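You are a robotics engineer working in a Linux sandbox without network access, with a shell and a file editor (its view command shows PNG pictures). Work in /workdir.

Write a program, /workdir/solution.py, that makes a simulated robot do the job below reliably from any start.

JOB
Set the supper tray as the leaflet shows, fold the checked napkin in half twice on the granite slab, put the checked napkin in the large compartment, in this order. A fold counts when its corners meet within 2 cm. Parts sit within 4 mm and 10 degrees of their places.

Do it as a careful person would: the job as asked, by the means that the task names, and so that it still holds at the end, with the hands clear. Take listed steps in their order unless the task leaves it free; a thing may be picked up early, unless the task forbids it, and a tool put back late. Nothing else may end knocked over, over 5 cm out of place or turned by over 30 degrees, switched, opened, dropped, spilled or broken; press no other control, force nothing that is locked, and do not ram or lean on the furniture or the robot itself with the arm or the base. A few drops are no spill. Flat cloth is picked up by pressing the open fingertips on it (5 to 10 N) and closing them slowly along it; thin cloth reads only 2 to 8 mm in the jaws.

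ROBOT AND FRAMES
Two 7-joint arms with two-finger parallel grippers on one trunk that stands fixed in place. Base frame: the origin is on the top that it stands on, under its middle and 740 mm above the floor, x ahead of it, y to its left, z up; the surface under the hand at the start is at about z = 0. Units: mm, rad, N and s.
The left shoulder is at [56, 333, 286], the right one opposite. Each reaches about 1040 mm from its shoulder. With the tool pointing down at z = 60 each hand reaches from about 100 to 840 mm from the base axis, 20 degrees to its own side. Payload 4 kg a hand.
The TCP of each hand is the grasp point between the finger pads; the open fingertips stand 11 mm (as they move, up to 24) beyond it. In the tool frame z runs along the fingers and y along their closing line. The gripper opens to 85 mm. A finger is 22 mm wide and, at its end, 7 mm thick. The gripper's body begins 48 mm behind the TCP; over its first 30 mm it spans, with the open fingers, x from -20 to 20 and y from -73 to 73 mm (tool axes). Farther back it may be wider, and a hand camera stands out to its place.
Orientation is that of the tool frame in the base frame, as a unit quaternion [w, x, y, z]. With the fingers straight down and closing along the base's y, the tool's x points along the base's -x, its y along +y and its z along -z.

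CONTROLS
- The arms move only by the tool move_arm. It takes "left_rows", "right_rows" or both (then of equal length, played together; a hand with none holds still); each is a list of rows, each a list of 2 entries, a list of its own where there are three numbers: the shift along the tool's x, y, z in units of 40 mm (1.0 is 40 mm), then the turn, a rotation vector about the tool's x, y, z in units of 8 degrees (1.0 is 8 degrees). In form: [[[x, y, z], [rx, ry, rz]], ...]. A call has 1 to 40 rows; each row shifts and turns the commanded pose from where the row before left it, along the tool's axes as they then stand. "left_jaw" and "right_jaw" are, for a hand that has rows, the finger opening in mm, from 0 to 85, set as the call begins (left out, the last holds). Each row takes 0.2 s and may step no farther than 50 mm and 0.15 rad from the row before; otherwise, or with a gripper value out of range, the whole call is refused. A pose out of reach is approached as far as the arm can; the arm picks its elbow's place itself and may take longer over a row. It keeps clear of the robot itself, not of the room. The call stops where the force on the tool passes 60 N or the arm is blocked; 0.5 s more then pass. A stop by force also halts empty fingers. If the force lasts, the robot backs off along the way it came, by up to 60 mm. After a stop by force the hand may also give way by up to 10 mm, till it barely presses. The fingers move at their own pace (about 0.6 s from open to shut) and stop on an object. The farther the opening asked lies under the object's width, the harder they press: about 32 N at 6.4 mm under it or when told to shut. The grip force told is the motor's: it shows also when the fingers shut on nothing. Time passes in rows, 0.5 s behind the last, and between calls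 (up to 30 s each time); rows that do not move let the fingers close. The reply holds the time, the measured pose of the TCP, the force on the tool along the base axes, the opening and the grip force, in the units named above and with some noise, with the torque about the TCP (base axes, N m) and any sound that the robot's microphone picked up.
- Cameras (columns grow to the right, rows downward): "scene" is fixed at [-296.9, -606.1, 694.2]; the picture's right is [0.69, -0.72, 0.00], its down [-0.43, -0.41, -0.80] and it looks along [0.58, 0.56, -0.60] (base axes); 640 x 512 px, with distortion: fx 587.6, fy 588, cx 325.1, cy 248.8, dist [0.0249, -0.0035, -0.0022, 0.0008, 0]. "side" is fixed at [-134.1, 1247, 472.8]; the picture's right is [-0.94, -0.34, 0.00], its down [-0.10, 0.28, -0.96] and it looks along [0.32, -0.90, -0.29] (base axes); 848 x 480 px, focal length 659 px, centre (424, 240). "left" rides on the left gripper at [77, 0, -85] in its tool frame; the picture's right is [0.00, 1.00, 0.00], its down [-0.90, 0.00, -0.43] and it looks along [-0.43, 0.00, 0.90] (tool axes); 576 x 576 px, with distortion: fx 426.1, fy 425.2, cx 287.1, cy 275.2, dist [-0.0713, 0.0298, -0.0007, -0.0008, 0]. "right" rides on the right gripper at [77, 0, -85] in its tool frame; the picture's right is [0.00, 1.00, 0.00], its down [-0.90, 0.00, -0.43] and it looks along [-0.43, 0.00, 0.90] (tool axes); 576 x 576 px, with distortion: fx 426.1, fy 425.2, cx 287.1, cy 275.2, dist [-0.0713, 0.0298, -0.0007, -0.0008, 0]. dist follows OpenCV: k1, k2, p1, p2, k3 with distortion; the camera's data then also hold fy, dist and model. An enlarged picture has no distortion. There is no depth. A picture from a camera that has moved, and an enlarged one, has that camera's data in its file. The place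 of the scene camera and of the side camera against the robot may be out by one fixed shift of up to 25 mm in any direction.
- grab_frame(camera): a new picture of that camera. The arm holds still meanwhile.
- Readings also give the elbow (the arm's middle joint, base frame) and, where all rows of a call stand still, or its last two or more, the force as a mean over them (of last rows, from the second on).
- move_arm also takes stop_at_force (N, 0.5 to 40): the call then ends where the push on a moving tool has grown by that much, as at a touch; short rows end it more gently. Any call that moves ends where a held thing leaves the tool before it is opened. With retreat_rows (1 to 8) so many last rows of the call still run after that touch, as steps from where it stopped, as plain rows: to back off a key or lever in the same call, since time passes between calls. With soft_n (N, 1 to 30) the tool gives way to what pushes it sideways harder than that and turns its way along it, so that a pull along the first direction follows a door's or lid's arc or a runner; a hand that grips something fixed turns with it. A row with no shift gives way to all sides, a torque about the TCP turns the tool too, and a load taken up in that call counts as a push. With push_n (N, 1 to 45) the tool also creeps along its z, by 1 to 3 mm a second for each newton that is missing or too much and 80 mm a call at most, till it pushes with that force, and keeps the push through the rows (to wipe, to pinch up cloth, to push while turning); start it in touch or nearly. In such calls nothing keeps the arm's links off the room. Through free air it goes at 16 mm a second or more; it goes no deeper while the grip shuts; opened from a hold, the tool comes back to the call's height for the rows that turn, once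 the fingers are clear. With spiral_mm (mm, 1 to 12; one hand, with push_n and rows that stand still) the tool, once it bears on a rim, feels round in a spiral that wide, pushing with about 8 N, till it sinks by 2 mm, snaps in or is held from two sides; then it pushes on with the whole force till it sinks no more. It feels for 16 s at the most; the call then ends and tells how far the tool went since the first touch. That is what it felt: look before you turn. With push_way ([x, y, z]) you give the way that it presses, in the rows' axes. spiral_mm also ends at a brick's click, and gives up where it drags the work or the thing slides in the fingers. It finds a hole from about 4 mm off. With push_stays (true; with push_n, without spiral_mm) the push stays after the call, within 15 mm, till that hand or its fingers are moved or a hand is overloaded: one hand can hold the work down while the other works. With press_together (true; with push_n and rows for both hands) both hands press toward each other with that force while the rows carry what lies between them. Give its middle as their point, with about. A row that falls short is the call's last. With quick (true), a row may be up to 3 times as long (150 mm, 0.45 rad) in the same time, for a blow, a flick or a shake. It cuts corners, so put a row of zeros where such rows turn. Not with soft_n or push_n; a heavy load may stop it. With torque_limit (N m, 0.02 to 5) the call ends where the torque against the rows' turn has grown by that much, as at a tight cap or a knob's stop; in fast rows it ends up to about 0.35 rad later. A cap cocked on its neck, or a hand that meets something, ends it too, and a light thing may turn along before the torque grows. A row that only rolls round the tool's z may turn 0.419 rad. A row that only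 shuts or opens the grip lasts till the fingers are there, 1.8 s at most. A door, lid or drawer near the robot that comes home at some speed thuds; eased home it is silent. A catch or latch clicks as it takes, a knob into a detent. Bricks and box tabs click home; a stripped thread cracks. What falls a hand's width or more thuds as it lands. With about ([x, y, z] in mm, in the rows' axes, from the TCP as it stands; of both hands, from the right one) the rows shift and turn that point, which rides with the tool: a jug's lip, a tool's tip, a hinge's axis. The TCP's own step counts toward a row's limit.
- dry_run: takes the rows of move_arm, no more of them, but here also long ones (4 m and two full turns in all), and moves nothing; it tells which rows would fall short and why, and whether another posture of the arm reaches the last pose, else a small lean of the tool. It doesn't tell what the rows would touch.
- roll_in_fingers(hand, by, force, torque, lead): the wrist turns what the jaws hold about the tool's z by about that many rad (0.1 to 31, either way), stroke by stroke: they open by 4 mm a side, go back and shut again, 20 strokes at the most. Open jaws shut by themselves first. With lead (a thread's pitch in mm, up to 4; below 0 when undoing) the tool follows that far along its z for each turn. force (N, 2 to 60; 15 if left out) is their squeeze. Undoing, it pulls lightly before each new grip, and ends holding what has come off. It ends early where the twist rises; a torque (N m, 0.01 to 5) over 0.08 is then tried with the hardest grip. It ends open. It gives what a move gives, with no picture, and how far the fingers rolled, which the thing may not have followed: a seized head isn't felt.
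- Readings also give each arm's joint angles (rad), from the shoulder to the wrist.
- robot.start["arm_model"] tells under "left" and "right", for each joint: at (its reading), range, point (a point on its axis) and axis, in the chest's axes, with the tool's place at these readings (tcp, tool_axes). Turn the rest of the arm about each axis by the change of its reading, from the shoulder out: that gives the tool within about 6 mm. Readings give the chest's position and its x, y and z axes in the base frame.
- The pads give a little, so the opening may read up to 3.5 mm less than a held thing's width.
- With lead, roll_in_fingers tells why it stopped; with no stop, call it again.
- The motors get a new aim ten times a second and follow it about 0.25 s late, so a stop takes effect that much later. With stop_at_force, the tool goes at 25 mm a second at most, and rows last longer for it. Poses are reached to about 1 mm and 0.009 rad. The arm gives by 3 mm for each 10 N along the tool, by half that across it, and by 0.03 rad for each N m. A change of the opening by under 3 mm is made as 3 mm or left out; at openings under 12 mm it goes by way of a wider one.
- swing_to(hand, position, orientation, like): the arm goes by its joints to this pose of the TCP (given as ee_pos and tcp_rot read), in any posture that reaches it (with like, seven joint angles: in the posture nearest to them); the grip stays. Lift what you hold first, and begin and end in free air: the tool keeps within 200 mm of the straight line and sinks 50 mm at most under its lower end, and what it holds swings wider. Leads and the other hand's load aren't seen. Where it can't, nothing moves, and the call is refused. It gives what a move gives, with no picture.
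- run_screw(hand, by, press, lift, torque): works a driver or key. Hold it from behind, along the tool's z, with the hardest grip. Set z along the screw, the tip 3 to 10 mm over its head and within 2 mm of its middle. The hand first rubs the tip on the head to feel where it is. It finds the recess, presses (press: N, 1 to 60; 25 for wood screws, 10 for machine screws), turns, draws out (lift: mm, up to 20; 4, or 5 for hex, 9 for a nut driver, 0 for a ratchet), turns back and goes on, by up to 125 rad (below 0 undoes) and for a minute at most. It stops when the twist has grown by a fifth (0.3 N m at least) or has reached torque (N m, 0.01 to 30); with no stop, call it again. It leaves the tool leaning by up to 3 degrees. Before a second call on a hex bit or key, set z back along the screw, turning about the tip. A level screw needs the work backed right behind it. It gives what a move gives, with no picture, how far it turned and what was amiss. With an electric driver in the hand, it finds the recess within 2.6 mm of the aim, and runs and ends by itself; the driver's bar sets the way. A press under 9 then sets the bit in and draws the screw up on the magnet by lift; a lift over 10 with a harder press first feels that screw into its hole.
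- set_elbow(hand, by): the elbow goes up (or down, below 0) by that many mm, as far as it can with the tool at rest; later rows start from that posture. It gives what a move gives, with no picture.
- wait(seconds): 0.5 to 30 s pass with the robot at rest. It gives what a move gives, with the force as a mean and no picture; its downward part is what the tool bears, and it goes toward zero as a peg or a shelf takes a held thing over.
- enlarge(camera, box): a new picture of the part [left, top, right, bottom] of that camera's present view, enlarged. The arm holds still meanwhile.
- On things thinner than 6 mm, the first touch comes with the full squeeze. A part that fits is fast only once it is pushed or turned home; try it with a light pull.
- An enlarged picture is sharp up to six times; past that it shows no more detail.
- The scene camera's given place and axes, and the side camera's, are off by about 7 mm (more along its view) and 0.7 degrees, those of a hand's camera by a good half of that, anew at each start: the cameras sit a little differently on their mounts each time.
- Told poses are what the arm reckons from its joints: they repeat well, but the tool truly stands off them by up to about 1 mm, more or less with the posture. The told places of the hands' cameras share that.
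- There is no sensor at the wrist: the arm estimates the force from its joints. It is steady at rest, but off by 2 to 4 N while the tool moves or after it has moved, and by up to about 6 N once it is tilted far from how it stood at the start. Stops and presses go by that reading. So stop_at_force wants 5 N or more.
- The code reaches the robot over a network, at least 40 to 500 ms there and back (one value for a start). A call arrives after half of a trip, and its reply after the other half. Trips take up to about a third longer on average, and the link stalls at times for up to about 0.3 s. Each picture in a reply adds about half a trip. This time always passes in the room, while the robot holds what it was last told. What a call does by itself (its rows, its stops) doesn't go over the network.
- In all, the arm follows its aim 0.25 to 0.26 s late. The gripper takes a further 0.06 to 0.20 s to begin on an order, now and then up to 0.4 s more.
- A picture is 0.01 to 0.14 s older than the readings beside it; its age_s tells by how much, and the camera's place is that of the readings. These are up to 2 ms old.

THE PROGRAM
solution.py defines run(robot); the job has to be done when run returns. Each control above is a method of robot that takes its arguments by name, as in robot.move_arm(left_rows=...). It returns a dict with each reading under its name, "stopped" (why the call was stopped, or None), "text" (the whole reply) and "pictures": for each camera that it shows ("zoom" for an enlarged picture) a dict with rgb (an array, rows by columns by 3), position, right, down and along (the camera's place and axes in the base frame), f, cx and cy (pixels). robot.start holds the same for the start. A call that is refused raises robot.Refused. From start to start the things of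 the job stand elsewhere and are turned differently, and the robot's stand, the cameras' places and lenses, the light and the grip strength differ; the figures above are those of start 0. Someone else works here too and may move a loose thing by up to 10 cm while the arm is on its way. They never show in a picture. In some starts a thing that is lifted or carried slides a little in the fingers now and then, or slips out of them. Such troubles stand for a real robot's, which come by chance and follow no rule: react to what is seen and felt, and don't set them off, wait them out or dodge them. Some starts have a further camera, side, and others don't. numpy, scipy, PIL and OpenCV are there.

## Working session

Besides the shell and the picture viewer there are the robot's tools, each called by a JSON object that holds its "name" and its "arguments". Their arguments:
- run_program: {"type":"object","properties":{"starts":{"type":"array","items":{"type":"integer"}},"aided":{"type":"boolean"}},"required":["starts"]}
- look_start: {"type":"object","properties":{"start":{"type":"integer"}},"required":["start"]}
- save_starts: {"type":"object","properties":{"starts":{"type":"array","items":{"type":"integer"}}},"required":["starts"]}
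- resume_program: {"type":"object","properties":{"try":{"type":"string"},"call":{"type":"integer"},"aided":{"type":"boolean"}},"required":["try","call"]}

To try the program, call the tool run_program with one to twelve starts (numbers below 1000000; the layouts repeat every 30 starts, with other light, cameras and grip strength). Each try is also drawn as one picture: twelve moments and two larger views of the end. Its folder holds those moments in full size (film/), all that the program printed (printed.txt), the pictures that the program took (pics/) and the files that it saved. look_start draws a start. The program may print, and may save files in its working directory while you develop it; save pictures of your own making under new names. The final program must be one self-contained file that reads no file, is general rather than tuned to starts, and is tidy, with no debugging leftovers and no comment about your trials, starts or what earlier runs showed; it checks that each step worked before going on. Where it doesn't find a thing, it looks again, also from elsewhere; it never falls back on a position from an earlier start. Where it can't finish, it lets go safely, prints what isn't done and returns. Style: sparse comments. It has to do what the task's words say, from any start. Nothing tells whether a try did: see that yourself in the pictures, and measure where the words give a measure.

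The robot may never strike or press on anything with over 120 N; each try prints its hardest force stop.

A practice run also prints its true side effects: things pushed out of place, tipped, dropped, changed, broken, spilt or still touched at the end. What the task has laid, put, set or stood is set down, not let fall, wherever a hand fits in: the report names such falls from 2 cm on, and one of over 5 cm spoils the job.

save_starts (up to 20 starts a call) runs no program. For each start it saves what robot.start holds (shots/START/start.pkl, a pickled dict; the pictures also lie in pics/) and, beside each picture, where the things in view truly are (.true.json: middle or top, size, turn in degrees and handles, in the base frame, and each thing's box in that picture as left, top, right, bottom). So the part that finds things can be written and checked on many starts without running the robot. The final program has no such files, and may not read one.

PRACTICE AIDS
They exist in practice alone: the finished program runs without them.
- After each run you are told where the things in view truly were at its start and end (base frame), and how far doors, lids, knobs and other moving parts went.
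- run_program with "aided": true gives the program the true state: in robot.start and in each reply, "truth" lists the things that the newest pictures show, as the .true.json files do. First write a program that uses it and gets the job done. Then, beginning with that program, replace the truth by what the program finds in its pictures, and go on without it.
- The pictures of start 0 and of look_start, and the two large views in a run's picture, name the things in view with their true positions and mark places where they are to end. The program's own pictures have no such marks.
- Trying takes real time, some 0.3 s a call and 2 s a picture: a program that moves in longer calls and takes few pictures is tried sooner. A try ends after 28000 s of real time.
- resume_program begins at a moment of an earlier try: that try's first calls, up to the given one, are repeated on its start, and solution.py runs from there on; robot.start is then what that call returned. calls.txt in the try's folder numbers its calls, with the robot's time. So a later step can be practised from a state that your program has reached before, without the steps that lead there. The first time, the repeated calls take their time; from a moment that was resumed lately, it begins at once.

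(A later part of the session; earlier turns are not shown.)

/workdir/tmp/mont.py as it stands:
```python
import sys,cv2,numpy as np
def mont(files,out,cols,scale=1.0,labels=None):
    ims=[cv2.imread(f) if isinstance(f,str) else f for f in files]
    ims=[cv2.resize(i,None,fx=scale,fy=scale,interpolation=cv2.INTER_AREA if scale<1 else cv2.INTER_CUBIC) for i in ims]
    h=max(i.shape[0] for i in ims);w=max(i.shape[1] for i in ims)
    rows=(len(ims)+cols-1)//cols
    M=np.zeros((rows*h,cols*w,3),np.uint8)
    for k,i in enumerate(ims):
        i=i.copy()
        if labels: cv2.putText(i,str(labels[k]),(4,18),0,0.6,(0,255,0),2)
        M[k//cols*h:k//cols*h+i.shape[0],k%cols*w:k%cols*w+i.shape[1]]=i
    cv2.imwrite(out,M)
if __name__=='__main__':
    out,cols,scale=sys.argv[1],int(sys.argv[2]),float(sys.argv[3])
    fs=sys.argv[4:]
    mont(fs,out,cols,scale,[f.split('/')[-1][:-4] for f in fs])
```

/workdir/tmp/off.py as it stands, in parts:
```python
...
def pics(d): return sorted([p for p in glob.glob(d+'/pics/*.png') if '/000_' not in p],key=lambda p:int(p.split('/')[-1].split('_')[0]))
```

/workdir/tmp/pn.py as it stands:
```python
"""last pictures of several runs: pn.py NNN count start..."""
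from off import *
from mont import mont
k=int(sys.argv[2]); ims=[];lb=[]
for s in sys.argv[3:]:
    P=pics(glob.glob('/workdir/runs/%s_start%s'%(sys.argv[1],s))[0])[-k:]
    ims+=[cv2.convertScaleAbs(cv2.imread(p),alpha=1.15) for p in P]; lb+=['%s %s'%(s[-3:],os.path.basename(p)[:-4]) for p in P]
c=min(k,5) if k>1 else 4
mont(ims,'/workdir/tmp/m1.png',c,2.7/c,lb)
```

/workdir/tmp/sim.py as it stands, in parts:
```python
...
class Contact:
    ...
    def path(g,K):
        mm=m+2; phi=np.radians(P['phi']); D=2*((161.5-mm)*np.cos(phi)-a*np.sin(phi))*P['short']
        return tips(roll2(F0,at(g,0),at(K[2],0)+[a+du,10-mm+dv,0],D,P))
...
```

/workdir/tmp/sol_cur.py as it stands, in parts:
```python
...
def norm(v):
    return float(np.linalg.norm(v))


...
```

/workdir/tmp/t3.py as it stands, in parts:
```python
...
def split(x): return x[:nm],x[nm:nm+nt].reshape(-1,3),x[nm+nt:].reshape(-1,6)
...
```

{"name": "run_program", "arguments": {"starts": [100744,100781,100809,100838,100872,100915,100934,100969,101007,101027,101056,101077]}}

```text
start 100744: the program ran to its end; ended at 477 s after 220 calls; force stops 0; side effects: none; picture: runs/074_start100744/film.png
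truly, at the start (base frame, mm): soup cup middle [143.0, 6.0, 34.0], turned -72.0 degrees; soup cup cover middle [373.0, -22.0, 17.0], turned -105.0 degrees; salt pot middle [442.0, 121.0, 27.0], turned -176.0 degrees; pepper pot middle [480.0, 65.0, 27.0], turned 71.0 degrees; relish dish middle [505.0, 169.0, 16.0], turned 58.0 degrees; beech soup spoon middle [283.0, 100.0, 7.0], turned -77.0 degrees; checked napkin middle [371.0, -594.0, 8.0], its own corners [[209.0, -422.0, 9.0], [202.0, -746.0, 9.0], [525.0, -759.0, 9.0], [532.0, -436.0, 9.0]], 100% lying open; granite slab top [371.0, -593.0, 8.0], turned -91.0 degrees; large compartment top [301.0, -192.0, 6.0], turned -91.0 degrees; leaflet middle [646.0, -178.0, 133.0], turned -91.0 degrees; supper tray middle [357.0, -223.0, 9.0], turned -91.0 degrees; empanada middle [422.0, 271.0, 23.0], turned -88.0 degrees
truly, at the end (base frame, mm): soup cup middle [464.0, -138.0, 40.0], turned -131.0 degrees; soup cup cover middle [463.0, -137.0, 84.0], turned -133.0 degrees; salt pot middle [442.0, -283.0, 33.0], turned 151.0 degrees; pepper pot middle [484.0, -331.0, 33.0], turned 29.0 degrees; relish dish middle [462.0, -219.0, 22.0], turned 94.0 degrees; beech soup spoon middle [294.0, -329.0, 13.0], turned -91.0 degrees; checked napkin middle [306.0, -207.0, 11.0], its own corners [[242.0, -295.0, 13.0], [230.0, -284.0, 7.0], [227.0, -273.0, 7.0], [260.0, -290.0, 7.0]], 27% lying open; granite slab top [371.0, -593.0, 8.0], turned -91.0 degrees; large compartment top [301.0, -192.0, 6.0], turned -91.0 degrees; white pizza box left back ear middle [241.0, 707.0, 2.0], turned to 0.0 degrees (shut 90.0, open 0.0)
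truly, parts that move: white pizza box left back ear turns from 90 (shut) to 0 (open) degrees: 0 at the start, 0 to 0 on the way, 0 at the end; white pizza box inner wall turns from 90 (shut) to 0 (open) degrees: 0 at the start, 0 to 0 on the way, 0 at the end; white pizza box right front ear turns from 90 (shut) to 0 (open) degrees: -0 at the start, -0 to -0 on the way, -0 at the end; white pizza box wall top turns from 90 (shut) to 0 (open) degrees: -0 at the start, -0 to -0 on the way, -0 at the end; white pizza box front wall turns from 90 (shut) to 0 (open) degrees: -0 at the start, -0 to -0 on the way, -0 at the end
The tray is set and the folded napkin lies in it.

start 100781: the program ran to its end; ended at 651 s after 268 calls; force stops 0; side effects: none; picture: runs/074_start100781/film.png
truly, at the start (base frame, mm): soup cup middle [253.0, 339.0, 34.0], turned -119.0 degrees; soup cup cover middle [339.0, 319.0, 17.0], turned -109.0 degrees; salt pot middle [505.0, 434.0, 27.0], turned -8.0 degrees; pepper pot middle [489.0, 507.0, 27.0], turned -145.0 degrees; relish dish middle [418.0, 375.0, 16.0], turned -66.0 degrees; beech soup spoon middle [153.0, 444.0, 7.0], turned -118.0 degrees; checked napkin middle [371.0, -241.0, 8.0], its own corners [[209.0, -69.0, 9.0], [202.0, -392.0, 9.0], [525.0, -406.0, 9.0], [532.0, -82.0, 9.0]], 100% lying open; granite slab top [371.0, -240.0, 8.0], turned -91.0 degrees; large compartment top [301.0, 161.0, 6.0], turned -91.0 degrees; leaflet middle [646.0, 176.0, 133.0], turned -91.0 degrees; supper tray middle [357.0, 130.0, 9.0], turned -91.0 degrees; empanada middle [422.0, 624.0, 23.0], turned -88.0 degrees; empanada middle [340.0, 626.0, 23.0], turned -97.0 degrees; walnut board middle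 [340.0, 626.0, 6.0], turned -91.0 degrees
truly, at the end (base frame, mm): soup cup middle [463.0, 217.0, 40.0], turned -149.0 degrees; soup cup cover middle [462.0, 217.0, 84.0], turned -110.0 degrees; salt pot middle [442.0, 71.0, 33.0], turned -91.0 degrees; pepper pot middle [483.0, 23.0, 33.0], turned 151.0 degrees; relish dish middle [462.0, 133.0, 22.0], turned -95.0 degrees; beech soup spoon middle [295.0, 25.0, 13.0], turned -91.0 degrees; checked napkin middle [303.0, 170.0, 10.0], its own corners [[382.0, 90.0, 9.0], [378.0, 95.0, 8.0], [375.0, 87.0, 8.0], [373.0, 92.0, 7.0]], 28% lying open; granite slab top [371.0, -240.0, 8.0], turned -91.0 degrees; large compartment top [301.0, 161.0, 6.0], turned -91.0 degrees
truly, parts that move: white pizza box inner wall turns from 90 (shut) to 0 (open) degrees: 0 at the start, 0 to 0 on the way, 0 at the end; white pizza box right front ear turns from 90 (shut) to 0 (open) degrees: -0 at the start, -0 to -0 on the way, -0 at the end; white pizza box wall top turns from 90 (shut) to 0 (open) degrees: -0 at the start, -0 to -0 on the way, -0 at the end; white pizza box front wall turns from 90 (shut) to 0 (open) degrees: -0 at the start, -0 to -0 on the way, -0 at the end
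The tray is set and the folded napkin lies in it.

start 100809: the program ran to its end; ended at 474 s after 200 calls; force stops 0; side effects: none; picture: runs/074_start100809/film.png
truly, at the start (base frame, mm): soup cup middle [107.0, -208.0, 34.0], turned 19.0 degrees; soup cup cover middle [346.0, -248.0, 17.0], turned -91.0 degrees; salt pot middle [568.0, -109.0, 27.0], turned 78.0 degrees; pepper pot middle [482.0, -127.0, 27.0], turned -70.0 degrees; relish dish middle [422.0, -176.0, 16.0], turned -74.0 degrees; beech soup spoon middle [200.0, -110.0, 7.0], turned 21.0 degrees; checked napkin middle [371.0, -806.0, 8.0], its own corners [[209.0, -634.0, 9.0], [202.0, -958.0, 9.0], [525.0, -972.0, 9.0], [532.0, -648.0, 9.0]], 100% lying open; granite slab top [371.0, -806.0, 8.0], turned -91.0 degrees; large compartment top [301.0, -404.0, 6.0], turned -91.0 degrees; supper tray middle [357.0, -435.0, 9.0], turned -91.0 degrees; leaflet middle [650.0, -391.0, 133.0], turned -91.0 degrees; empanada middle [422.0, 59.0, 23.0], turned -88.0 degrees; empanada middle [340.0, 60.0, 23.0], turned -97.0 degrees; walnut board middle [340.0, 60.0, 6.0], turned -91.0 degrees; white pizza box right front ear middle [468.0, 249.0, 2.0], turned to -0.0 degrees (shut 90.0, open 0.0); empanada middle [258.0, 61.0, 23.0], turned -86.0 degrees
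truly, at the end (base frame, mm): soup cup middle [462.0, -348.0, 40.0], turned -40.0 degrees; soup cup cover middle [462.0, -347.0, 84.0], turned -115.0 degrees; salt pot middle [442.0, -494.0, 33.0], turned 29.0 degrees; pepper pot middle [483.0, -542.0, 33.0], turned -93.0 degrees; relish dish middle [462.0, -431.0, 22.0], turned -101.0 degrees; beech soup spoon middle [295.0, -542.0, 13.0], turned -91.0 degrees; checked napkin middle [304.0, -411.0, 10.0], its own corners [[225.0, -493.0, 8.0], [236.0, -489.0, 9.0], [234.0, -490.0, 9.0], [234.0, -488.0, 7.0]], 27% lying open; granite slab top [371.0, -806.0, 8.0], turned -91.0 degrees; large compartment top [301.0, -404.0, 6.0], turned -91.0 degrees
truly, parts that move: white pizza box right front ear turns from 90 (shut) to 0 (open) degrees: -0 at the start, -0 to -0 on the way, -0 at the end; white pizza box inner wall turns from 90 (shut) to 0 (open) degrees: 0 at the start, 0 to 0 on the way, 0 at the end; white pizza box wall top turns from 90 (shut) to 0 (open) degrees: -0 at the start, -0 to -0 on the way, -0 at the end; white pizza box left front ear turns from 90 (shut) to 0 (open) degrees: -0 at the start, -0 to -0 on the way, -0 at the end
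Stopped: a corner of the napkin has flipped back. Not done: put it in the large compartment

start 100838: the program ran to its end; ended at 525 s after 238 calls; force stops 0; side effects: none; picture: runs/074_start100838/film.png
truly, at the start (base frame, mm): soup cup middle [174.0, 412.0, 34.0], turned -91.0 degrees; soup cup cover middle [348.0, 394.0, 17.0], turned -99.0 degrees; salt pot middle [452.0, 499.0, 27.0], turned -144.0 degrees; pepper pot middle [536.0, 554.0, 27.0], turned -92.0 degrees; relish dish middle [460.0, 404.0, 16.0], turned -91.0 degrees; beech soup spoon middle [333.0, 525.0, 7.0], turned -67.0 degrees; checked napkin middle [371.0, -170.0, 8.0], its own corners [[209.0, 2.0, 9.0], [202.0, -322.0, 9.0], [525.0, -335.0, 9.0], [532.0, -12.0, 9.0]], 100% lying open; granite slab top [371.0, -169.0, 8.0], turned -91.0 degrees; large compartment top [301.0, 232.0, 6.0], turned -91.0 degrees; supper tray middle [357.0, 201.0, 9.0], turned -91.0 degrees; empanada middle [422.0, 695.0, 23.0], turned -88.0 degrees; empanada middle [340.0, 696.0, 23.0], turned -97.0 degrees; walnut board middle [340.0, 696.0, 6.0], turned -91.0 degrees; empanada middle [258.0, 698.0, 23.0], turned -86.0 degrees; leaflet middle [646.0, 247.0, 133.0], turned -91.0 degrees
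truly, at the end (base frame, mm): soup cup middle [462.0, 287.0, 40.0], turned -117.0 degrees; soup cup cover middle [463.0, 288.0, 84.0], turned -133.0 degrees; salt pot middle [442.0, 141.0, 33.0], turned 151.0 degrees; pepper pot middle [483.0, 93.0, 33.0], turned -90.0 degrees; relish dish middle [462.0, 205.0, 22.0], turned -119.0 degrees; beech soup spoon middle [296.0, 93.0, 13.0], turned -90.0 degrees; checked napkin middle [301.0, 237.0, 10.0], its own corners [[382.0, 159.0, 8.0], [376.0, 159.0, 8.0], [374.0, 156.0, 7.0], [369.0, 160.0, 7.0]], 27% lying open; granite slab top [371.0, -169.0, 8.0], turned -91.0 degrees; large compartment top [301.0, 231.0, 6.0], turned -91.0 degrees; empanada middle [258.0, 698.0, 23.0], turned -86.0 degrees
truly, parts that move: white pizza box inner wall turns from 90 (shut) to 0 (open) degrees: 0 at the start, 0 to 0 on the way, 0 at the end; white pizza box right front ear turns from 90 (shut) to 0 (open) degrees: -0 at the start, -0 to -0 on the way, -0 at the end; white pizza box wall top turns from 90 (shut) to 0 (open) degrees: -0 at the start, -0 to -0 on the way, -0 at the end
The tray is set and the folded napkin lies in it.

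start 100872: the program ran to its end; ended at 486 s after 213 calls; force stops 0; side effects: none; picture: runs/074_start100872/film.png
truly, at the start (base frame, mm): soup cup middle [121.0, -45.0, 34.0], turned -26.0 degrees; soup cup cover middle [259.0, -2.0, 17.0], turned -118.0 degrees; salt pot middle [594.0, 133.0, 27.0], turned -79.0 degrees; pepper pot middle [515.0, 101.0, 27.0], turned 33.0 degrees; relish dish middle [453.0, -16.0, 16.0], turned -111.0 degrees; beech soup spoon middle [292.0, 63.0, 7.0], turned -116.0 degrees; checked napkin middle [371.0, -594.0, 8.0], its own corners [[209.0, -422.0, 9.0], [202.0, -746.0, 9.0], [525.0, -759.0, 9.0], [532.0, -436.0, 9.0]], 100% lying open; granite slab top [371.0, -593.0, 8.0], turned -91.0 degrees; large compartment top [301.0, -192.0, 6.0], turned -91.0 degrees; leaflet middle [646.0, -178.0, 133.0], turned -91.0 degrees; supper tray middle [357.0, -223.0, 9.0], turned -91.0 degrees
truly, at the end (base frame, mm): soup cup middle [463.0, -137.0, 40.0], turned -83.0 degrees; soup cup cover middle [463.0, -136.0, 84.0], turned -146.0 degrees; salt pot middle [442.0, -282.0, 33.0], turned -91.0 degrees; pepper pot middle [483.0, -330.0, 33.0], turned 29.0 degrees; relish dish middle [463.0, -219.0, 22.0], turned -136.0 degrees; beech soup spoon middle [295.0, -329.0, 13.0], turned -91.0 degrees; checked napkin middle [303.0, -189.0, 10.0], its own corners [[225.0, -269.0, 7.0], [232.0, -273.0, 7.0], [229.0, -262.0, 9.0], [246.0, -269.0, 7.0]], 27% lying open; granite slab top [371.0, -593.0, 8.0], turned -91.0 degrees; large compartment top [301.0, -192.0, 6.0], turned -91.0 degrees
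truly, parts that move: white pizza box inner wall turns from 90 (shut) to 0 (open) degrees: 0 at the start, 0 to 0 on the way, 0 at the end; white pizza box right front ear turns from 90 (shut) to 0 (open) degrees: -0 at the start, -0 to -0 on the way, -0 at the end; white pizza box wall top turns from 90 (shut) to 0 (open) degrees: -0 at the start, -0 to -0 on the way, -0 at the end
The tray is set and the folded napkin lies in it.

start 100915: the program ran to its end; ended at 615 s after 228 calls; force stops 0; side effects: none; picture: runs/074_start100915/film.png
truly, at the start (base frame, mm): soup cup middle [203.0, 337.0, 34.0], turned -84.0 degrees; soup cup cover middle [368.0, 368.0, 17.0], turned -76.0 degrees; salt pot middle [494.0, 485.0, 27.0], turned -139.0 degrees; pepper pot middle [557.0, 548.0, 27.0], turned -3.0 degrees; relish dish middle [516.0, 406.0, 16.0], turned -112.0 degrees; beech soup spoon middle [300.0, 466.0, 7.0], turned -80.0 degrees; checked napkin middle [407.0, -205.0, 8.0], its own corners [[244.0, -33.0, 9.0], [237.0, -357.0, 9.0], [560.0, -370.0, 9.0], [567.0, -47.0, 9.0]], 100% lying open; granite slab top [406.0, -205.0, 8.0], turned -91.0 degrees; large compartment top [336.0, 197.0, 6.0], turned -91.0 degrees; leaflet middle [682.0, 211.0, 133.0], turned -91.0 degrees; supper tray middle [392.0, 166.0, 9.0], turned -91.0 degrees; empanada middle [457.0, 660.0, 23.0], turned -88.0 degrees; empanada middle [375.0, 661.0, 23.0], turned -97.0 degrees; walnut board middle [375.0, 661.0, 6.0], turned -91.0 degrees
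truly, at the end (base frame, mm): soup cup middle [498.0, 252.0, 40.0], turned -114.0 degrees; soup cup cover middle [497.0, 252.0, 84.0], turned -101.0 degrees; salt pot middle [477.0, 106.0, 33.0], turned -91.0 degrees; pepper pot middle [519.0, 60.0, 33.0], turned -92.0 degrees; relish dish middle [498.0, 169.0, 22.0], turned -139.0 degrees; beech soup spoon middle [329.0, 59.0, 13.0], turned -91.0 degrees; checked napkin middle [334.0, 205.0, 10.0], its own corners [[416.0, 129.0, 8.0], [412.0, 132.0, 7.0], [401.0, 119.0, 8.0], [399.0, 124.0, 7.0]], 28% lying open; granite slab top [406.0, -205.0, 8.0], turned -91.0 degrees; large compartment top [336.0, 197.0, 6.0], turned -91.0 degrees
truly, parts that move: white pizza box inner wall turns from 90 (shut) to 0 (open) degrees: 0 at the start, 0 to 0 on the way, 0 at the end; white pizza box right front ear turns from 90 (shut) to 0 (open) degrees: -0 at the start, -0 to -0 on the way, -0 at the end; white pizza box wall top turns from 90 (shut) to 0 (open) degrees: -0 at the start, -0 to -0 on the way, -0 at the end; white pizza box left front ear turns from 90 (shut) to 0 (open) degrees: -0 at the start, -0 to -0 on the way, -0 at the end; white pizza box front wall turns from 90 (shut) to 0 (open) degrees: -0 at the start, -0 to -0 on the way, -0 at the end
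The tray is set and the folded napkin lies in it.

start 100934: the program ran to its end; ended at 544 s after 273 calls; force stops 0; side effects: none; picture: runs/074_start100934/film.png
truly, at the start (base frame, mm): soup cup middle [97.0, -179.0, 34.0], turned -37.0 degrees; soup cup cover middle [307.0, -244.0, 17.0], turned -122.0 degrees; salt pot middle [528.0, -63.0, 27.0], turned 163.0 degrees; pepper pot middle [450.0, -117.0, 27.0], turned -31.0 degrees; relish dish middle [458.0, -218.0, 16.0], turned -88.0 degrees; beech soup spoon middle [292.0, -150.0, 7.0], turned -113.0 degrees; checked napkin middle [371.0, -806.0, 8.0], its own corners [[209.0, -634.0, 9.0], [202.0, -958.0, 9.0], [525.0, -972.0, 9.0], [532.0, -648.0, 9.0]], 100% lying open; granite slab top [371.0, -806.0, 8.0], turned -91.0 degrees; large compartment top [301.0, -404.0, 6.0], turned -91.0 degrees; supper tray middle [357.0, -435.0, 9.0], turned -91.0 degrees; leaflet middle [646.0, -390.0, 133.0], turned -91.0 degrees; empanada middle [422.0, 59.0, 23.0], turned -88.0 degrees; empanada middle [340.0, 60.0, 23.0], turned -97.0 degrees; walnut board middle [340.0, 60.0, 6.0], turned -91.0 degrees; empanada middle [258.0, 61.0, 23.0], turned -86.0 degrees; white pizza box right front ear middle [468.0, 249.0, 2.0], turned to -0.0 degrees (shut 90.0, open 0.0)
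truly, at the end (base frame, mm): soup cup middle [460.0, -353.0, 40.0], turned -126.0 degrees; soup cup cover middle [460.0, -353.0, 84.0], turned -151.0 degrees; salt pot middle [441.0, -500.0, 33.0], turned 150.0 degrees; pepper pot middle [483.0, -546.0, 33.0], turned -90.0 degrees; relish dish middle [460.0, -436.0, 22.0], turned -120.0 degrees; beech soup spoon middle [295.0, -548.0, 13.0], turned -91.0 degrees; checked napkin middle [300.0, -414.0, 10.0], its own corners [[221.0, -495.0, 7.0], [231.0, -489.0, 9.0], [226.0, -490.0, 9.0], [230.0, -491.0, 7.0]], 27% lying open; granite slab top [371.0, -806.0, 8.0], turned -91.0 degrees; large compartment top [299.0, -411.0, 6.0], turned -90.0 degrees
truly, parts that move: white pizza box right front ear turns from 90 (shut) to 0 (open) degrees: -0 at the start, -0 to -0 on the way, -0 at the end; white pizza box inner wall turns from 90 (shut) to 0 (open) degrees: 0 at the start, 0 to 0 on the way, 0 at the end; white pizza box left front ear turns from 90 (shut) to 0 (open) degrees: -0 at the start, -0 to -0 on the way, -0 at the end; white pizza box wall top turns from 90 (shut) to 0 (open) degrees: -0 at the start, -0 to -0 on the way, -0 at the end
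Stopped: a corner of the napkin has flipped back. Not done: put it in the large compartment

start 100969: the program ran to its end; ended at 517 s after 229 calls; force stops 0; side effects: none; picture: runs/074_start100969/film.png
truly, at the start (base frame, mm): soup cup middle [265.0, 306.0, 34.0], turned -99.0 degrees; soup cup cover middle [392.0, 340.0, 17.0], turned -91.0 degrees; salt pot middle [441.0, 474.0, 27.0], turned -101.0 degrees; pepper pot middle [472.0, 413.0, 27.0], turned -62.0 degrees; relish dish middle [568.0, 502.0, 16.0], turned -129.0 degrees; beech soup spoon middle [224.0, 389.0, 7.0], turned -76.0 degrees; checked napkin middle [371.0, -241.0, 8.0], its own corners [[209.0, -69.0, 9.0], [202.0, -392.0, 9.0], [525.0, -406.0, 9.0], [532.0, -82.0, 9.0]], 100% lying open; granite slab top [371.0, -240.0, 8.0], turned -91.0 degrees; large compartment top [301.0, 161.0, 6.0], turned -91.0 degrees; supper tray middle [357.0, 130.0, 9.0], turned -91.0 degrees; leaflet middle [646.0, 176.0, 133.0], turned -92.0 degrees; empanada middle [422.0, 624.0, 23.0], turned -88.0 degrees
truly, at the end (base frame, mm): soup cup middle [463.0, 216.0, 40.0], turned -100.0 degrees; soup cup cover middle [463.0, 216.0, 84.0], turned -120.0 degrees; salt pot middle [442.0, 71.0, 33.0], turned -91.0 degrees; pepper pot middle [484.0, 23.0, 33.0], turned -91.0 degrees; relish dish middle [462.0, 133.0, 22.0], turned 49.0 degrees; beech soup spoon middle [295.0, 24.0, 13.0], turned -91.0 degrees; checked napkin middle [296.0, 170.0, 10.0], its own corners [[379.0, 93.0, 8.0], [373.0, 96.0, 8.0], [369.0, 88.0, 7.0], [362.0, 91.0, 7.0]], 28% lying open; granite slab top [371.0, -240.0, 8.0], turned -91.0 degrees; large compartment top [301.0, 161.0, 6.0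], turned -91.0 degrees
truly, parts that move: white pizza box inner wall turns from 90 (shut) to 0 (open) degrees: 0 at the start, 0 to 0 on the way, 0 at the end; white pizza box right front ear turns from 90 (shut) to 0 (open) degrees: -0 at the start, -0 to -0 on the way, -0 at the end; white pizza box wall top turns from 90 (shut) to 0 (open) degrees: -0 at the start, -0 to -0 on the way, -0 at the end; white pizza box front wall turns from 90 (shut) to 0 (open) degrees: -0 at the start, -0 to -0 on the way, -0 at the end; white pizza box left front ear turns from 90 (shut) to 0 (open) degrees: -0 at the start, -0 to -0 on the way, -0 at the end
The tray is set and the folded napkin lies in it.

start 101007: the program ran to its end; ended at 530 s after 250 calls; force stops 0; side effects: none; picture: runs/074_start101007/film.png
truly, at the start (base frame, mm): soup cup middle [150.0, -48.0, 34.0], turned -126.0 degrees; soup cup cover middle [281.0, 2.0, 17.0], turned -60.0 degrees; salt pot middle [512.0, 68.0, 27.0], turned 145.0 degrees; pepper pot middle [445.0, 127.0, 27.0], turned -72.0 degrees; relish dish middle [443.0, -9.0, 16.0], turned -88.0 degrees; beech soup spoon middle [268.0, 99.0, 7.0], turned -68.0 degrees; checked napkin middle [371.0, -594.0, 8.0], its own corners [[209.0, -422.0, 9.0], [202.0, -746.0, 9.0], [525.0, -759.0, 9.0], [532.0, -436.0, 9.0]], 100% lying open; granite slab top [371.0, -593.0, 8.0], turned -91.0 degrees; large compartment top [301.0, -192.0, 6.0], turned -91.0 degrees; supper tray middle [357.0, -223.0, 9.0], turned -91.0 degrees; leaflet middle [646.0, -178.0, 133.0], turned -91.0 degrees; empanada middle [422.0, 271.0, 23.0], turned -88.0 degrees; empanada middle [340.0, 272.0, 23.0], turned -97.0 degrees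; walnut board middle [340.0, 272.0, 6.0], turned -91.0 degrees; empanada middle [258.0, 273.0, 23.0], turned -86.0 degrees
truly, at the end (base frame, mm): soup cup middle [463.0, -138.0, 40.0], turned 178.0 degrees; soup cup cover middle [463.0, -137.0, 84.0], turned -95.0 degrees; salt pot middle [443.0, -282.0, 33.0], turned 30.0 degrees; pepper pot middle [483.0, -329.0, 33.0], turned -89.0 degrees; relish dish middle [463.0, -220.0, 22.0], turned -109.0 degrees; beech soup spoon middle [294.0, -329.0, 13.0], turned -91.0 degrees; checked napkin middle [304.0, -198.0, 10.0], its own corners [[229.0, -281.0, 8.0], [235.0, -275.0, 9.0], [232.0, -276.0, 10.0], [233.0, -276.0, 7.0]], 27% lying open; granite slab top [371.0, -593.0, 8.0], turned -91.0 degrees; large compartment top [301.0, -192.0, 6.0], turned -91.0 degrees
truly, parts that move: white pizza box inner wall turns from 90 (shut) to 0 (open) degrees: 0 at the start, 0 to 0 on the way, 0 at the end; white pizza box wall top turns from 90 (shut) to 0 (open) degrees: -0 at the start, -0 to -0 on the way, -0 at the end; white pizza box right front ear turns from 90 (shut) to 0 (open) degrees: -0 at the start, -0 to -0 on the way, -0 at the end
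The tray is set and the folded napkin lies in it.

start 101027: the program ran to its end; ended at 511 s after 218 calls; force stops 0; side effects: none; picture: runs/074_start101027/film.png
truly, at the start (base frame, mm): soup cup middle [207.0, 451.0, 34.0], turned -71.0 degrees; soup cup cover middle [358.0, 411.0, 17.0], turned -105.0 degrees; salt pot middle [522.0, 486.0, 27.0], turned -59.0 degrees; pepper pot middle [457.0, 512.0, 27.0], turned 115.0 degrees; relish dish middle [511.0, 577.0, 16.0], turned -92.0 degrees; beech soup spoon middle [325.0, 449.0, 7.0], turned -61.0 degrees; checked napkin middle [371.0, -170.0, 8.0], its own corners [[209.0, 2.0, 9.0], [202.0, -322.0, 9.0], [525.0, -335.0, 9.0], [532.0, -12.0, 9.0]], 100% lying open; granite slab top [371.0, -169.0, 8.0], turned -91.0 degrees; large compartment top [301.0, 232.0, 6.0], turned -91.0 degrees; supper tray middle [357.0, 201.0, 9.0], turned -91.0 degrees; leaflet middle [646.0, 247.0, 133.0], turned -91.0 degrees; empanada middle [422.0, 695.0, 23.0], turned -88.0 degrees; empanada middle [340.0, 696.0, 23.0], turned -97.0 degrees; walnut board middle [340.0, 696.0, 6.0], turned -91.0 degrees; empanada middle [258.0, 698.0, 23.0], turned -86.0 degrees
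truly, at the end (base frame, mm): soup cup middle [464.0, 288.0, 40.0], turned -128.0 degrees; soup cup cover middle [464.0, 288.0, 84.0], turned -135.0 degrees; salt pot middle [442.0, 143.0, 33.0], turned -92.0 degrees; pepper pot middle [484.0, 94.0, 33.0], turned 30.0 degrees; relish dish middle [462.0, 206.0, 22.0], turned -122.0 degrees; beech soup spoon middle [295.0, 95.0, 13.0], turned -91.0 degrees; checked napkin middle [299.0, 238.0, 11.0], its own corners [[375.0, 158.0, 9.0], [370.0, 158.0, 8.0], [374.0, 158.0, 7.0], [365.0, 161.0, 7.0]], 27% lying open; granite slab top [371.0, -169.0, 8.0], turned -91.0 degrees; large compartment top [301.0, 232.0, 6.0], turned -91.0 degrees; empanada middle [258.0, 698.0, 23.0], turned -86.0 degrees
truly, parts that move: white pizza box inner wall turns from 90 (shut) to 0 (open) degrees: 0 at the start, 0 to 0 on the way, 0 at the end; white pizza box wall top turns from 90 (shut) to 0 (open) degrees: -0 at the start, -0 to -0 on the way, -0 at the end; white pizza box front wall turns from 90 (shut) to 0 (open) degrees: -0 at the start, -0 to -0 on the way, -0 at the end; white pizza box right front ear turns from 90 (shut) to 0 (open) degrees: -0 at the start, -0 to -0 on the way, -0 at the end
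The tray is set and the folded napkin lies in it.

start 101056: the program ran to its end; ended at 542 s after 256 calls; force stops 0; side effects: none; picture: runs/074_start101056/film.png
truly, at the start (base frame, mm): soup cup middle [97.0, -202.0, 34.0], turned 72.0 degrees; soup cup cover middle [323.0, -232.0, 17.0], turned -104.0 degrees; salt pot middle [460.0, -61.0, 27.0], turned 78.0 degrees; pepper pot middle [474.0, -133.0, 27.0], turned -166.0 degrees; relish dish middle [448.0, -217.0, 16.0], turned -80.0 degrees; beech soup spoon middle [227.0, -91.0, 7.0], turned -148.0 degrees; checked napkin middle [371.0, -806.0, 8.0], its own corners [[209.0, -634.0, 9.0], [202.0, -958.0, 9.0], [525.0, -972.0, 9.0], [532.0, -648.0, 9.0]], 100% lying open; granite slab top [371.0, -806.0, 8.0], turned -91.0 degrees; large compartment top [301.0, -404.0, 6.0], turned -91.0 degrees; empanada middle [422.0, 59.0, 23.0], turned -88.0 degrees; empanada middle [340.0, 60.0, 23.0], turned -97.0 degrees; leaflet middle [646.0, -390.0, 133.0], turned -91.0 degrees; walnut board middle [340.0, 60.0, 6.0], turned -91.0 degrees; supper tray middle [357.0, -435.0, 9.0], turned -91.0 degrees; empanada middle [258.0, 61.0, 23.0], turned -86.0 degrees; white pizza box inner wall middle [352.0, 198.0, 2.0], turned to 0.0 degrees (shut 90.0, open 0.0)
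truly, at the end (base frame, mm): soup cup middle [461.0, -350.0, 40.0], turned -12.0 degrees; soup cup cover middle [462.0, -349.0, 84.0], turned -130.0 degrees; salt pot middle [441.0, -494.0, 33.0], turned 29.0 degrees; pepper pot middle [483.0, -542.0, 33.0], turned 149.0 degrees; relish dish middle [462.0, -432.0, 22.0], turned -114.0 degrees; beech soup spoon middle [295.0, -542.0, 13.0], turned -91.0 degrees; checked napkin middle [300.0, -408.0, 14.0], its own corners [[225.0, -488.0, 7.0], [234.0, -486.0, 8.0], [225.0, -479.0, 9.0], [238.0, -485.0, 7.0]], 26% lying open; granite slab top [371.0, -806.0, 8.0], turned -91.0 degrees; large compartment top [300.0, -405.0, 6.0], turned -91.0 degrees
truly, parts that move: white pizza box inner wall turns from 90 (shut) to 0 (open) degrees: 0 at the start, 0 to 0 on the way, 0 at the end; white pizza box wall top turns from 90 (shut) to 0 (open) degrees: -0 at the start, -0 to -0 on the way, -0 at the end; white pizza box front wall turns from 90 (shut) to 0 (open) degrees: -0 at the start, -0 to -0 on the way, -0 at the end; white pizza box right front ear turns from 90 (shut) to 0 (open) degrees: -0 at the start, -0 to -0 on the way, -0 at the end; white pizza box left front ear turns from 90 (shut) to 0 (open) degrees: -0 at the start, -0 to -0 on the way, -0 at the end
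The tray is set and the folded napkin lies in it.

start 101077: the program ran to its end; ended at 602 s after 232 calls; force stops 0; side effects: none; picture: runs/074_start101077/film.png
truly, at the start (base frame, mm): soup cup middle [195.0, 393.0, 34.0], turned -91.0 degrees; soup cup cover middle [359.0, 448.0, 17.0], turned -61.0 degrees; salt pot middle [471.0, 526.0, 27.0], turned -104.0 degrees; pepper pot middle [545.0, 609.0, 27.0], turned -119.0 degrees; relish dish middle [511.0, 457.0, 16.0], turned -95.0 degrees; beech soup spoon middle [264.0, 553.0, 7.0], turned -97.0 degrees; checked napkin middle [407.0, -135.0, 8.0], its own corners [[244.0, 37.0, 9.0], [237.0, -286.0, 9.0], [560.0, -300.0, 9.0], [567.0, 24.0, 9.0]], 100% lying open; granite slab top [406.0, -134.0, 8.0], turned -91.0 degrees; large compartment top [336.0, 267.0, 6.0], turned -91.0 degrees; supper tray middle [392.0, 236.0, 9.0], turned -91.0 degrees; leaflet middle [682.0, 282.0, 133.0], turned -91.0 degrees; empanada middle [457.0, 730.0, 23.0], turned -88.0 degrees; empanada middle [375.0, 732.0, 23.0], turned -97.0 degrees; walnut board middle [375.0, 732.0, 6.0], turned -91.0 degrees; empanada middle [293.0, 733.0, 23.0], turned -86.0 degrees
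truly, at the end (base frame, mm): soup cup middle [499.0, 323.0, 40.0], turned -148.0 degrees; soup cup cover middle [499.0, 323.0, 84.0], turned -91.0 degrees; salt pot middle [477.0, 178.0, 33.0], turned -90.0 degrees; pepper pot middle [519.0, 130.0, 33.0], turned 148.0 degrees; relish dish middle [498.0, 240.0, 22.0], turned -120.0 degrees; beech soup spoon middle [332.0, 131.0, 13.0], turned -91.0 degrees; checked napkin middle [338.0, 275.0, 10.0], its own corners [[414.0, 194.0, 9.0], [410.0, 198.0, 9.0], [408.0, 191.0, 8.0], [409.0, 199.0, 7.0]], 28% lying open; granite slab top [406.0, -134.0, 8.0], turned -91.0 degrees; large compartment top [336.0, 267.0, 6.0], turned -91.0 degrees
truly, parts that move: white pizza box inner wall turns from 90 (shut) to 0 (open) degrees: 0 at the start, 0 to 0 on the way, 0 at the end; white pizza box wall top turns from 90 (shut) to 0 (open) degrees: -0 at the start, -0 to -0 on the way, -0 at the end; white pizza box right front ear turns from 90 (shut) to 0 (open) degrees: -0 at the start, -0 to -0 on the way, -0 at the end
The tray is set and the folded napkin lies in it.
```

```bash
cd /workdir; python - <<'E'
import numpy as np, itertools
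C={100744:[[242,-295,13],[230,-284,7],[227,-273,7],[260,-290,7]],100781:[[382,90,9],[378,95,8],[375,87,8],[373,92,7]],100809:[[225,-493,8],[236,-489,9],[234,-490,9],[234,-488,7]],100838:[[382,159,8],[376,159,8],[374,156,7],[369,160,7]],100872:[[225,-269,7],[232,-273,7],[229,-262,9],[246,-269,7]],100915:[[416,129,8],[412,132,7],[401,119,8],[399,124,7]],100934:[[221,-495,7],[231,-489,9],[226,-490,9],[230,-491,7]],100969:[[379,93,8],[373,96,8],[369,88,7],[362,91,7]],101007:[[229,-281,8],[235,-275,9],[232,-276,10],[233,-276,7]],101027:[[375,158,9],[370,158,8],[374,158,7],[365,161,7]],101056:[[225,-488,7],[234,-486,8],[225,-479,9],[238,-485,7]],101077:[[414,194,9],[410,198,9],[408,191,8],[409,199,7]]}
for s,c in C.items():
    c=np.array(c,float); print(s,s%30,round(max(np.linalg.norm(a-b) for a,b in itertools.combinations(c,2)),1))
E
cd tmp; python pn.py 074 1 100744 100781 100809 100838 100872 100915 100934 100969 101007 101027 101056 101077
```

```text
100744 4 37.1
100781 11 9.4
100809 9 11.7
100838 8 13.1
100872 12 21.0
100915 25 18.0
100934 14 11.8
100969 19 17.1
101007 27 8.5
101027 17 10.6
101056 16 14.5
101077 7 8.1
```

View /workdir/tmp/m1.png

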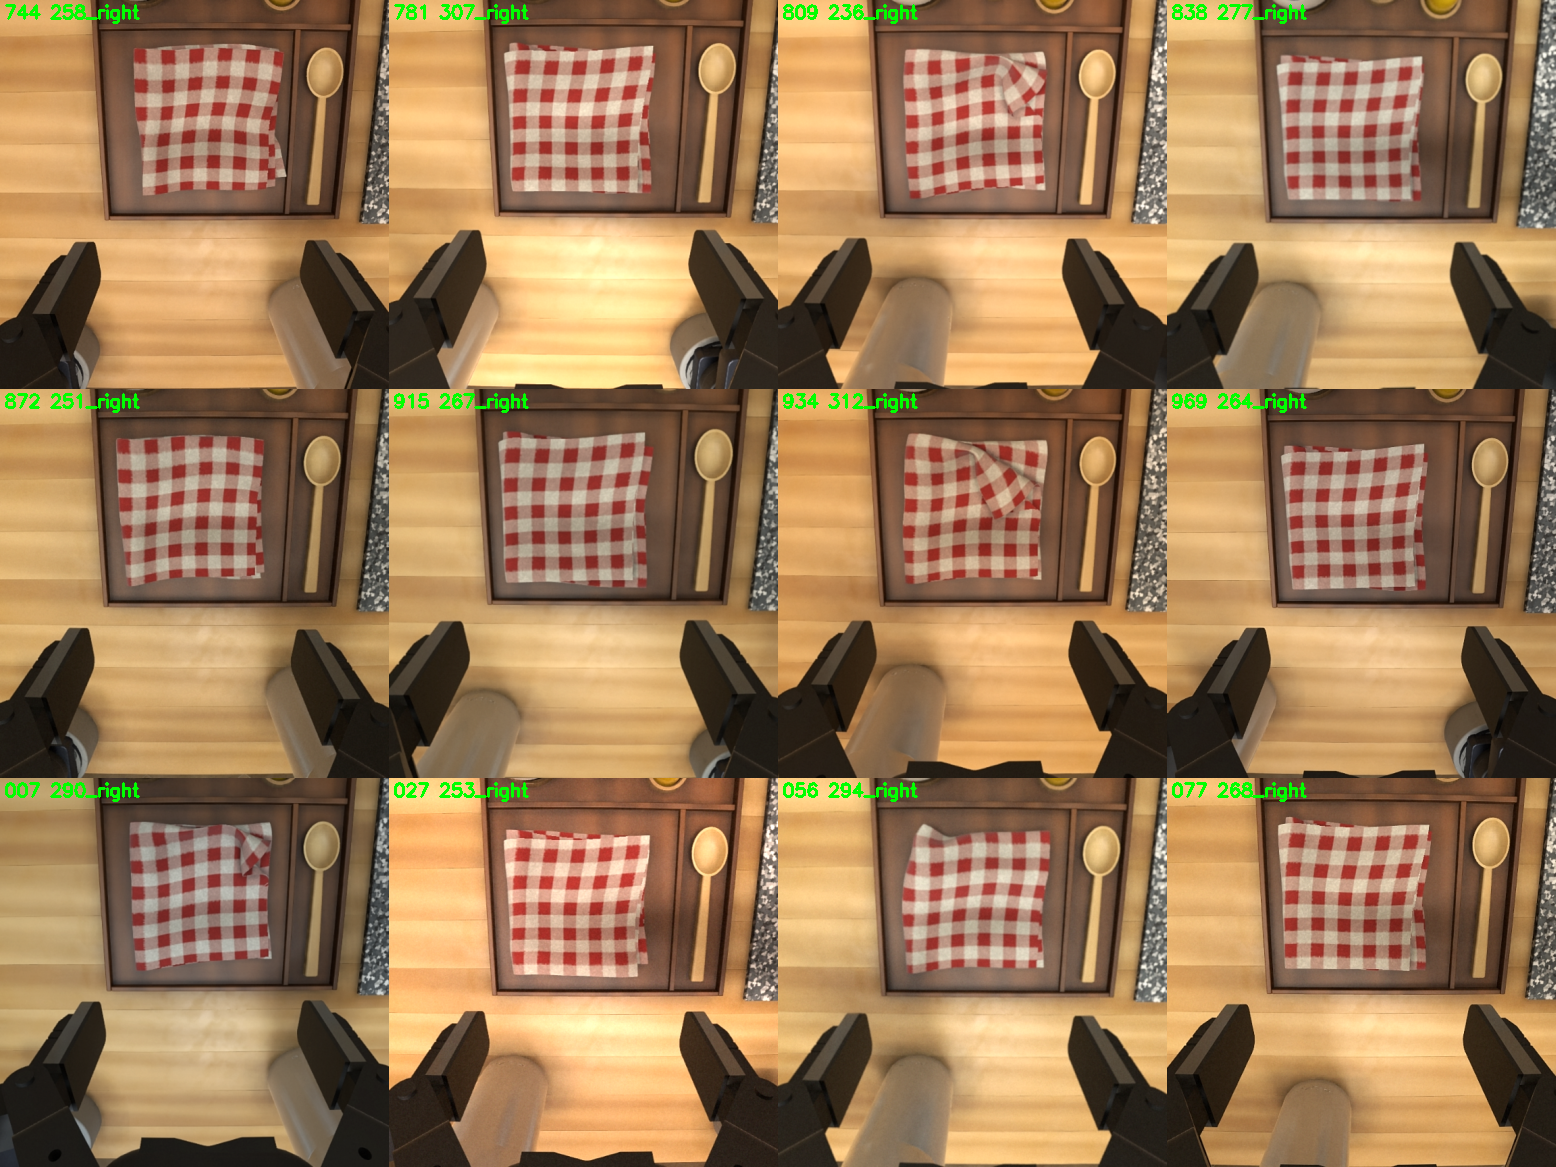

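```bash
cd /workdir; for s in 100744 100809 100872 100934 101007 101056; do echo $s; tail -22 runs/074_start$s/calls.txt | cut -c1-150 | grep -v grab_frame | tail -14 | awk '{printf "%s | ", $0} END{print ""}' | cut -c1-900; done; tail -30 runs/073_start18879/calls.txt | cut -c1-120; cat tmp/pr.py; sed -n '/def see_flap/,/^def /p' dev/c_cloth.py; sed -n '/    def move/,/    def swing/p;/    def easiest/,/    def drag/p' dev/a_motion.py
```

```text
100744
205 426.1 s move_arm | 206 428.8 s move_arm | 208 434.0 s move_arm | 209 435.6 s move_arm | 210 440.0 s move_arm | 211 441.2 s move_arm | 212 449.9 s move_arm | 213 458.5 s move_arm | 214 460.6 s move_arm | 215 462.0 s move_arm | 216 464.4 s move_arm | 217 468.4 s swing_to | 218 470.2 s move_arm | 220 476.9 s move_arm | 
100809
185 426.6 s move_arm | 186 428.8 s move_arm | 187 430.0 s move_arm | 188 432.9 s move_arm | 190 438.3 s move_arm | 191 440.1 s move_arm | 192 444.5 s move_arm | 193 445.9 s move_arm | 194 454.6 s move_arm | 195 461.9 s move_arm | 196 463.2 s move_arm | 197 464.9 s move_arm | 198 467.9 s move_arm | 200 474.1 s move_arm | 
100872
198 436.2 s move_arm | 199 438.9 s move_arm | 201 444.2 s move_arm | 202 445.8 s move_arm | 203 450.0 s move_arm | 204 451.2 s move_arm | 205 460.0 s move_arm | 206 468.4 s move_arm | 207 469.5 s move_arm | 208 471.0 s move_arm | 209 473.4 s move_arm | 210 477.4 s swing_to | 211 479.2 s move_arm | 213 485.9 s move_arm | 
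100934
258 499.6 s move_arm | 259 501.7 s move_arm | 260 502.7 s move_arm | 261 505.4 s move_arm | 263 510.4 s move_arm | 264 512.0 s move_arm | 265 516.2 s move_arm | 266 517.5 s move_arm | 267 526.1 s move_arm | 268 532.9 s move_arm | 269 534.0 s move_arm | 270 535.4 s move_arm | 271 538.3 s move_arm | 273 544.1 s move_arm | 
101007
235 479.3 s move_arm | 236 482.0 s move_arm | 238 487.5 s move_arm | 239 489.1 s move_arm | 240 493.3 s move_arm | 241 494.5 s move_arm | 242 503.1 s move_arm | 243 511.7 s move_arm | 244 513.8 s move_arm | 245 515.2 s move_arm | 246 517.6 s move_arm | 247 521.6 s swing_to | 248 523.4 s move_arm | 250 530.1 s move_arm | 
101056
241 497.0 s move_arm | 242 499.0 s move_arm | 243 500.1 s move_arm | 244 502.7 s move_arm | 246 507.8 s move_arm | 247 509.4 s move_arm | 248 513.6 s move_arm | 249 514.8 s move_arm | 250 523.4 s move_arm | 251 530.3 s move_arm | 252 531.7 s move_arm | 253 533.1 s move_arm | 254 536.0 s move_arm | 256 541.6 s move_arm | 
56 134.9 s move_arm
57 136.1 s move_arm
58 137.2 s move_arm
59 143.0 s move_arm
60 144.0 s move_arm
61 146.2 s move_arm
62 146.3 s grab_frame
63 150.7 s move_arm
64 151.9 s move_arm
65 153.1 s move_arm
66 155.0 s move_arm
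67 156.0 s move_arm
68 158.7 s move_arm
69 158.7 s grab_frame
70 163.4 s move_arm
71 165.0 s move_arm
72 169.2 s move_arm
73 170.4 s move_arm
74 172.4 s move_arm
75 172.4 s enlarge
76 175.5 s move_arm
77 175.6 s enlarge
78 184.2 s move_arm
79 184.9 s move_arm
80 185.0 s enlarge
81 187.7 s move_arm
82 188.7 s move_arm
83 190.0 s move_arm
84 192.9 s move_arm
85 192.9 s grab_frame
"""top-down crops of the napkin: pr.py NNN cols start:i,j,k ..."""
from off import *
from mont import mont
ims=[];lb=[]
for a in sys.argv[3:]:
    s,ks=a.split(':'); d=glob.glob('/workdir/runs/%s_start%s'%(sys.argv[1],s))[0]; P=pics(d); T=table(int(s))
    for k in ks.split(','):
        p=P[int(k)]; H=[h for h in T.hands if p.endswith(h.side+'.png')][0]; v=view(p,H)
        o=S.see_napkin(v,v.locate(v.centre-[0,40],11)); g=S.grid(o.centre,180,115,0.5); im=v.sample(g)[...,::-1].copy(); im=cv2.convertScaleAbs(im,alpha=1.2)
        for c in o.corners: cv2.circle(im,(int((g[0,0,1]-c[1])*2),int((g[0,0,0]-c[0])*2)),4,(255,0,0),-1)
        ims.append(im); lb.append('%s %s %s'%(s[-3:],os.path.basename(p)[:-4],o.size.round()))
mont(ims,'/workdir/tmp/m1.png',int(sys.argv[2]),3.3/int(sys.argv[2]),lb)
def see_flap(view, outline):
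    """Where the checks run slantwise, as on a corner that has flipped back; None if they run square all over."""
    points = grid(outline.centre, outline.yaw, 64)
    along, across = np.gradient(ndimage.gaussian_filter(np.log(view.sample(points)[..., 1] + 2.0), 1.7))
    slope = along + 1j * across
    square, whole = (ndimage.gaussian_filter(np.abs(slope) * share, 11) for share in (np.cos(4 * np.angle(slope)), 1))
    slant = square < -0.03 * whole
    return points[slant].mean(axis=0) if slant.sum() > 150 else None
    def move(self, poses, step=40.0, settle=0, **options):
        """Through the poses in straight lines; returns why it was stopped, or None."""
        poses = subdivide(self.pose, poses, step) + poses[-1:] * settle
        rows = rows_through(self.pose, poses)
        for i in range(0, len(rows), 40):
            reply = self.rows(rows[i:i + 40], **options)
            if reply["stopped"]:
                return reply["stopped"]
            if "out of reach" in reply["text"] and norm(self.pose[0] - poses[:i + 40][-1][0]) > 4:
                return "out of reach"
        return None

    def swing(self, pose, q):
    def easiest(self, options, gap, spare=(), margin=4.0):
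        """Of (cost, poses, ...) options the best one that is free and in reach, or None."""
        best, least = None, np.inf
        for option in sorted(options, key=lambda o: o[0]):
            if option[0] >= least:
                break
            if self.room.clearance(option[1], gap, spare) > margin:
                strain = self.chain.plan(option[1], self.joints)[1]
                if strain < 0.95 and option[0] + max(strain - 0.3, 0) < least:
                    best, least = option, option[0] + max(strain - 0.3, 0)
        return best

    def reach(self, options, jaw, spare=()):
        """Goes to the beginning of the easiest path, and gives that path."""
        best = self.easiest(options, jaw, ("table", "clutter", *spare))
        if best is None:
            raise Trouble("the arm can't reach there")
        self.travel(best[1], jaw=jaw)
        return best[1]

    def drag(self, point, shift, alongs, spins=(0,), jaw=80, spare=()):
```

```bash
cd /workdir/tmp; python - <<'E'
from off import *
from mont import mont
ims=[];lb=[]
for s in '100744 100872 100809 100934 101007 101056'.split():
    P=[p for p in pics(glob.glob('/workdir/runs/074_start'+s)[0])][-11:]
    P=[P[i] for i in (0,1,2,3,4,5,6,7,8,9)]
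    ims+=[cv2.resize(cv2.imread(p)[:440,68:508],(190,190),interpolation=cv2.INTER_AREA) for p in P]; lb+=['%s %s'%(s[-3:],os.path.basename(p)[:3]) for p in P]
mont(ims,'/workdir/tmp/m1.png',10,1,lb)
E
```

```text
(no output)
```

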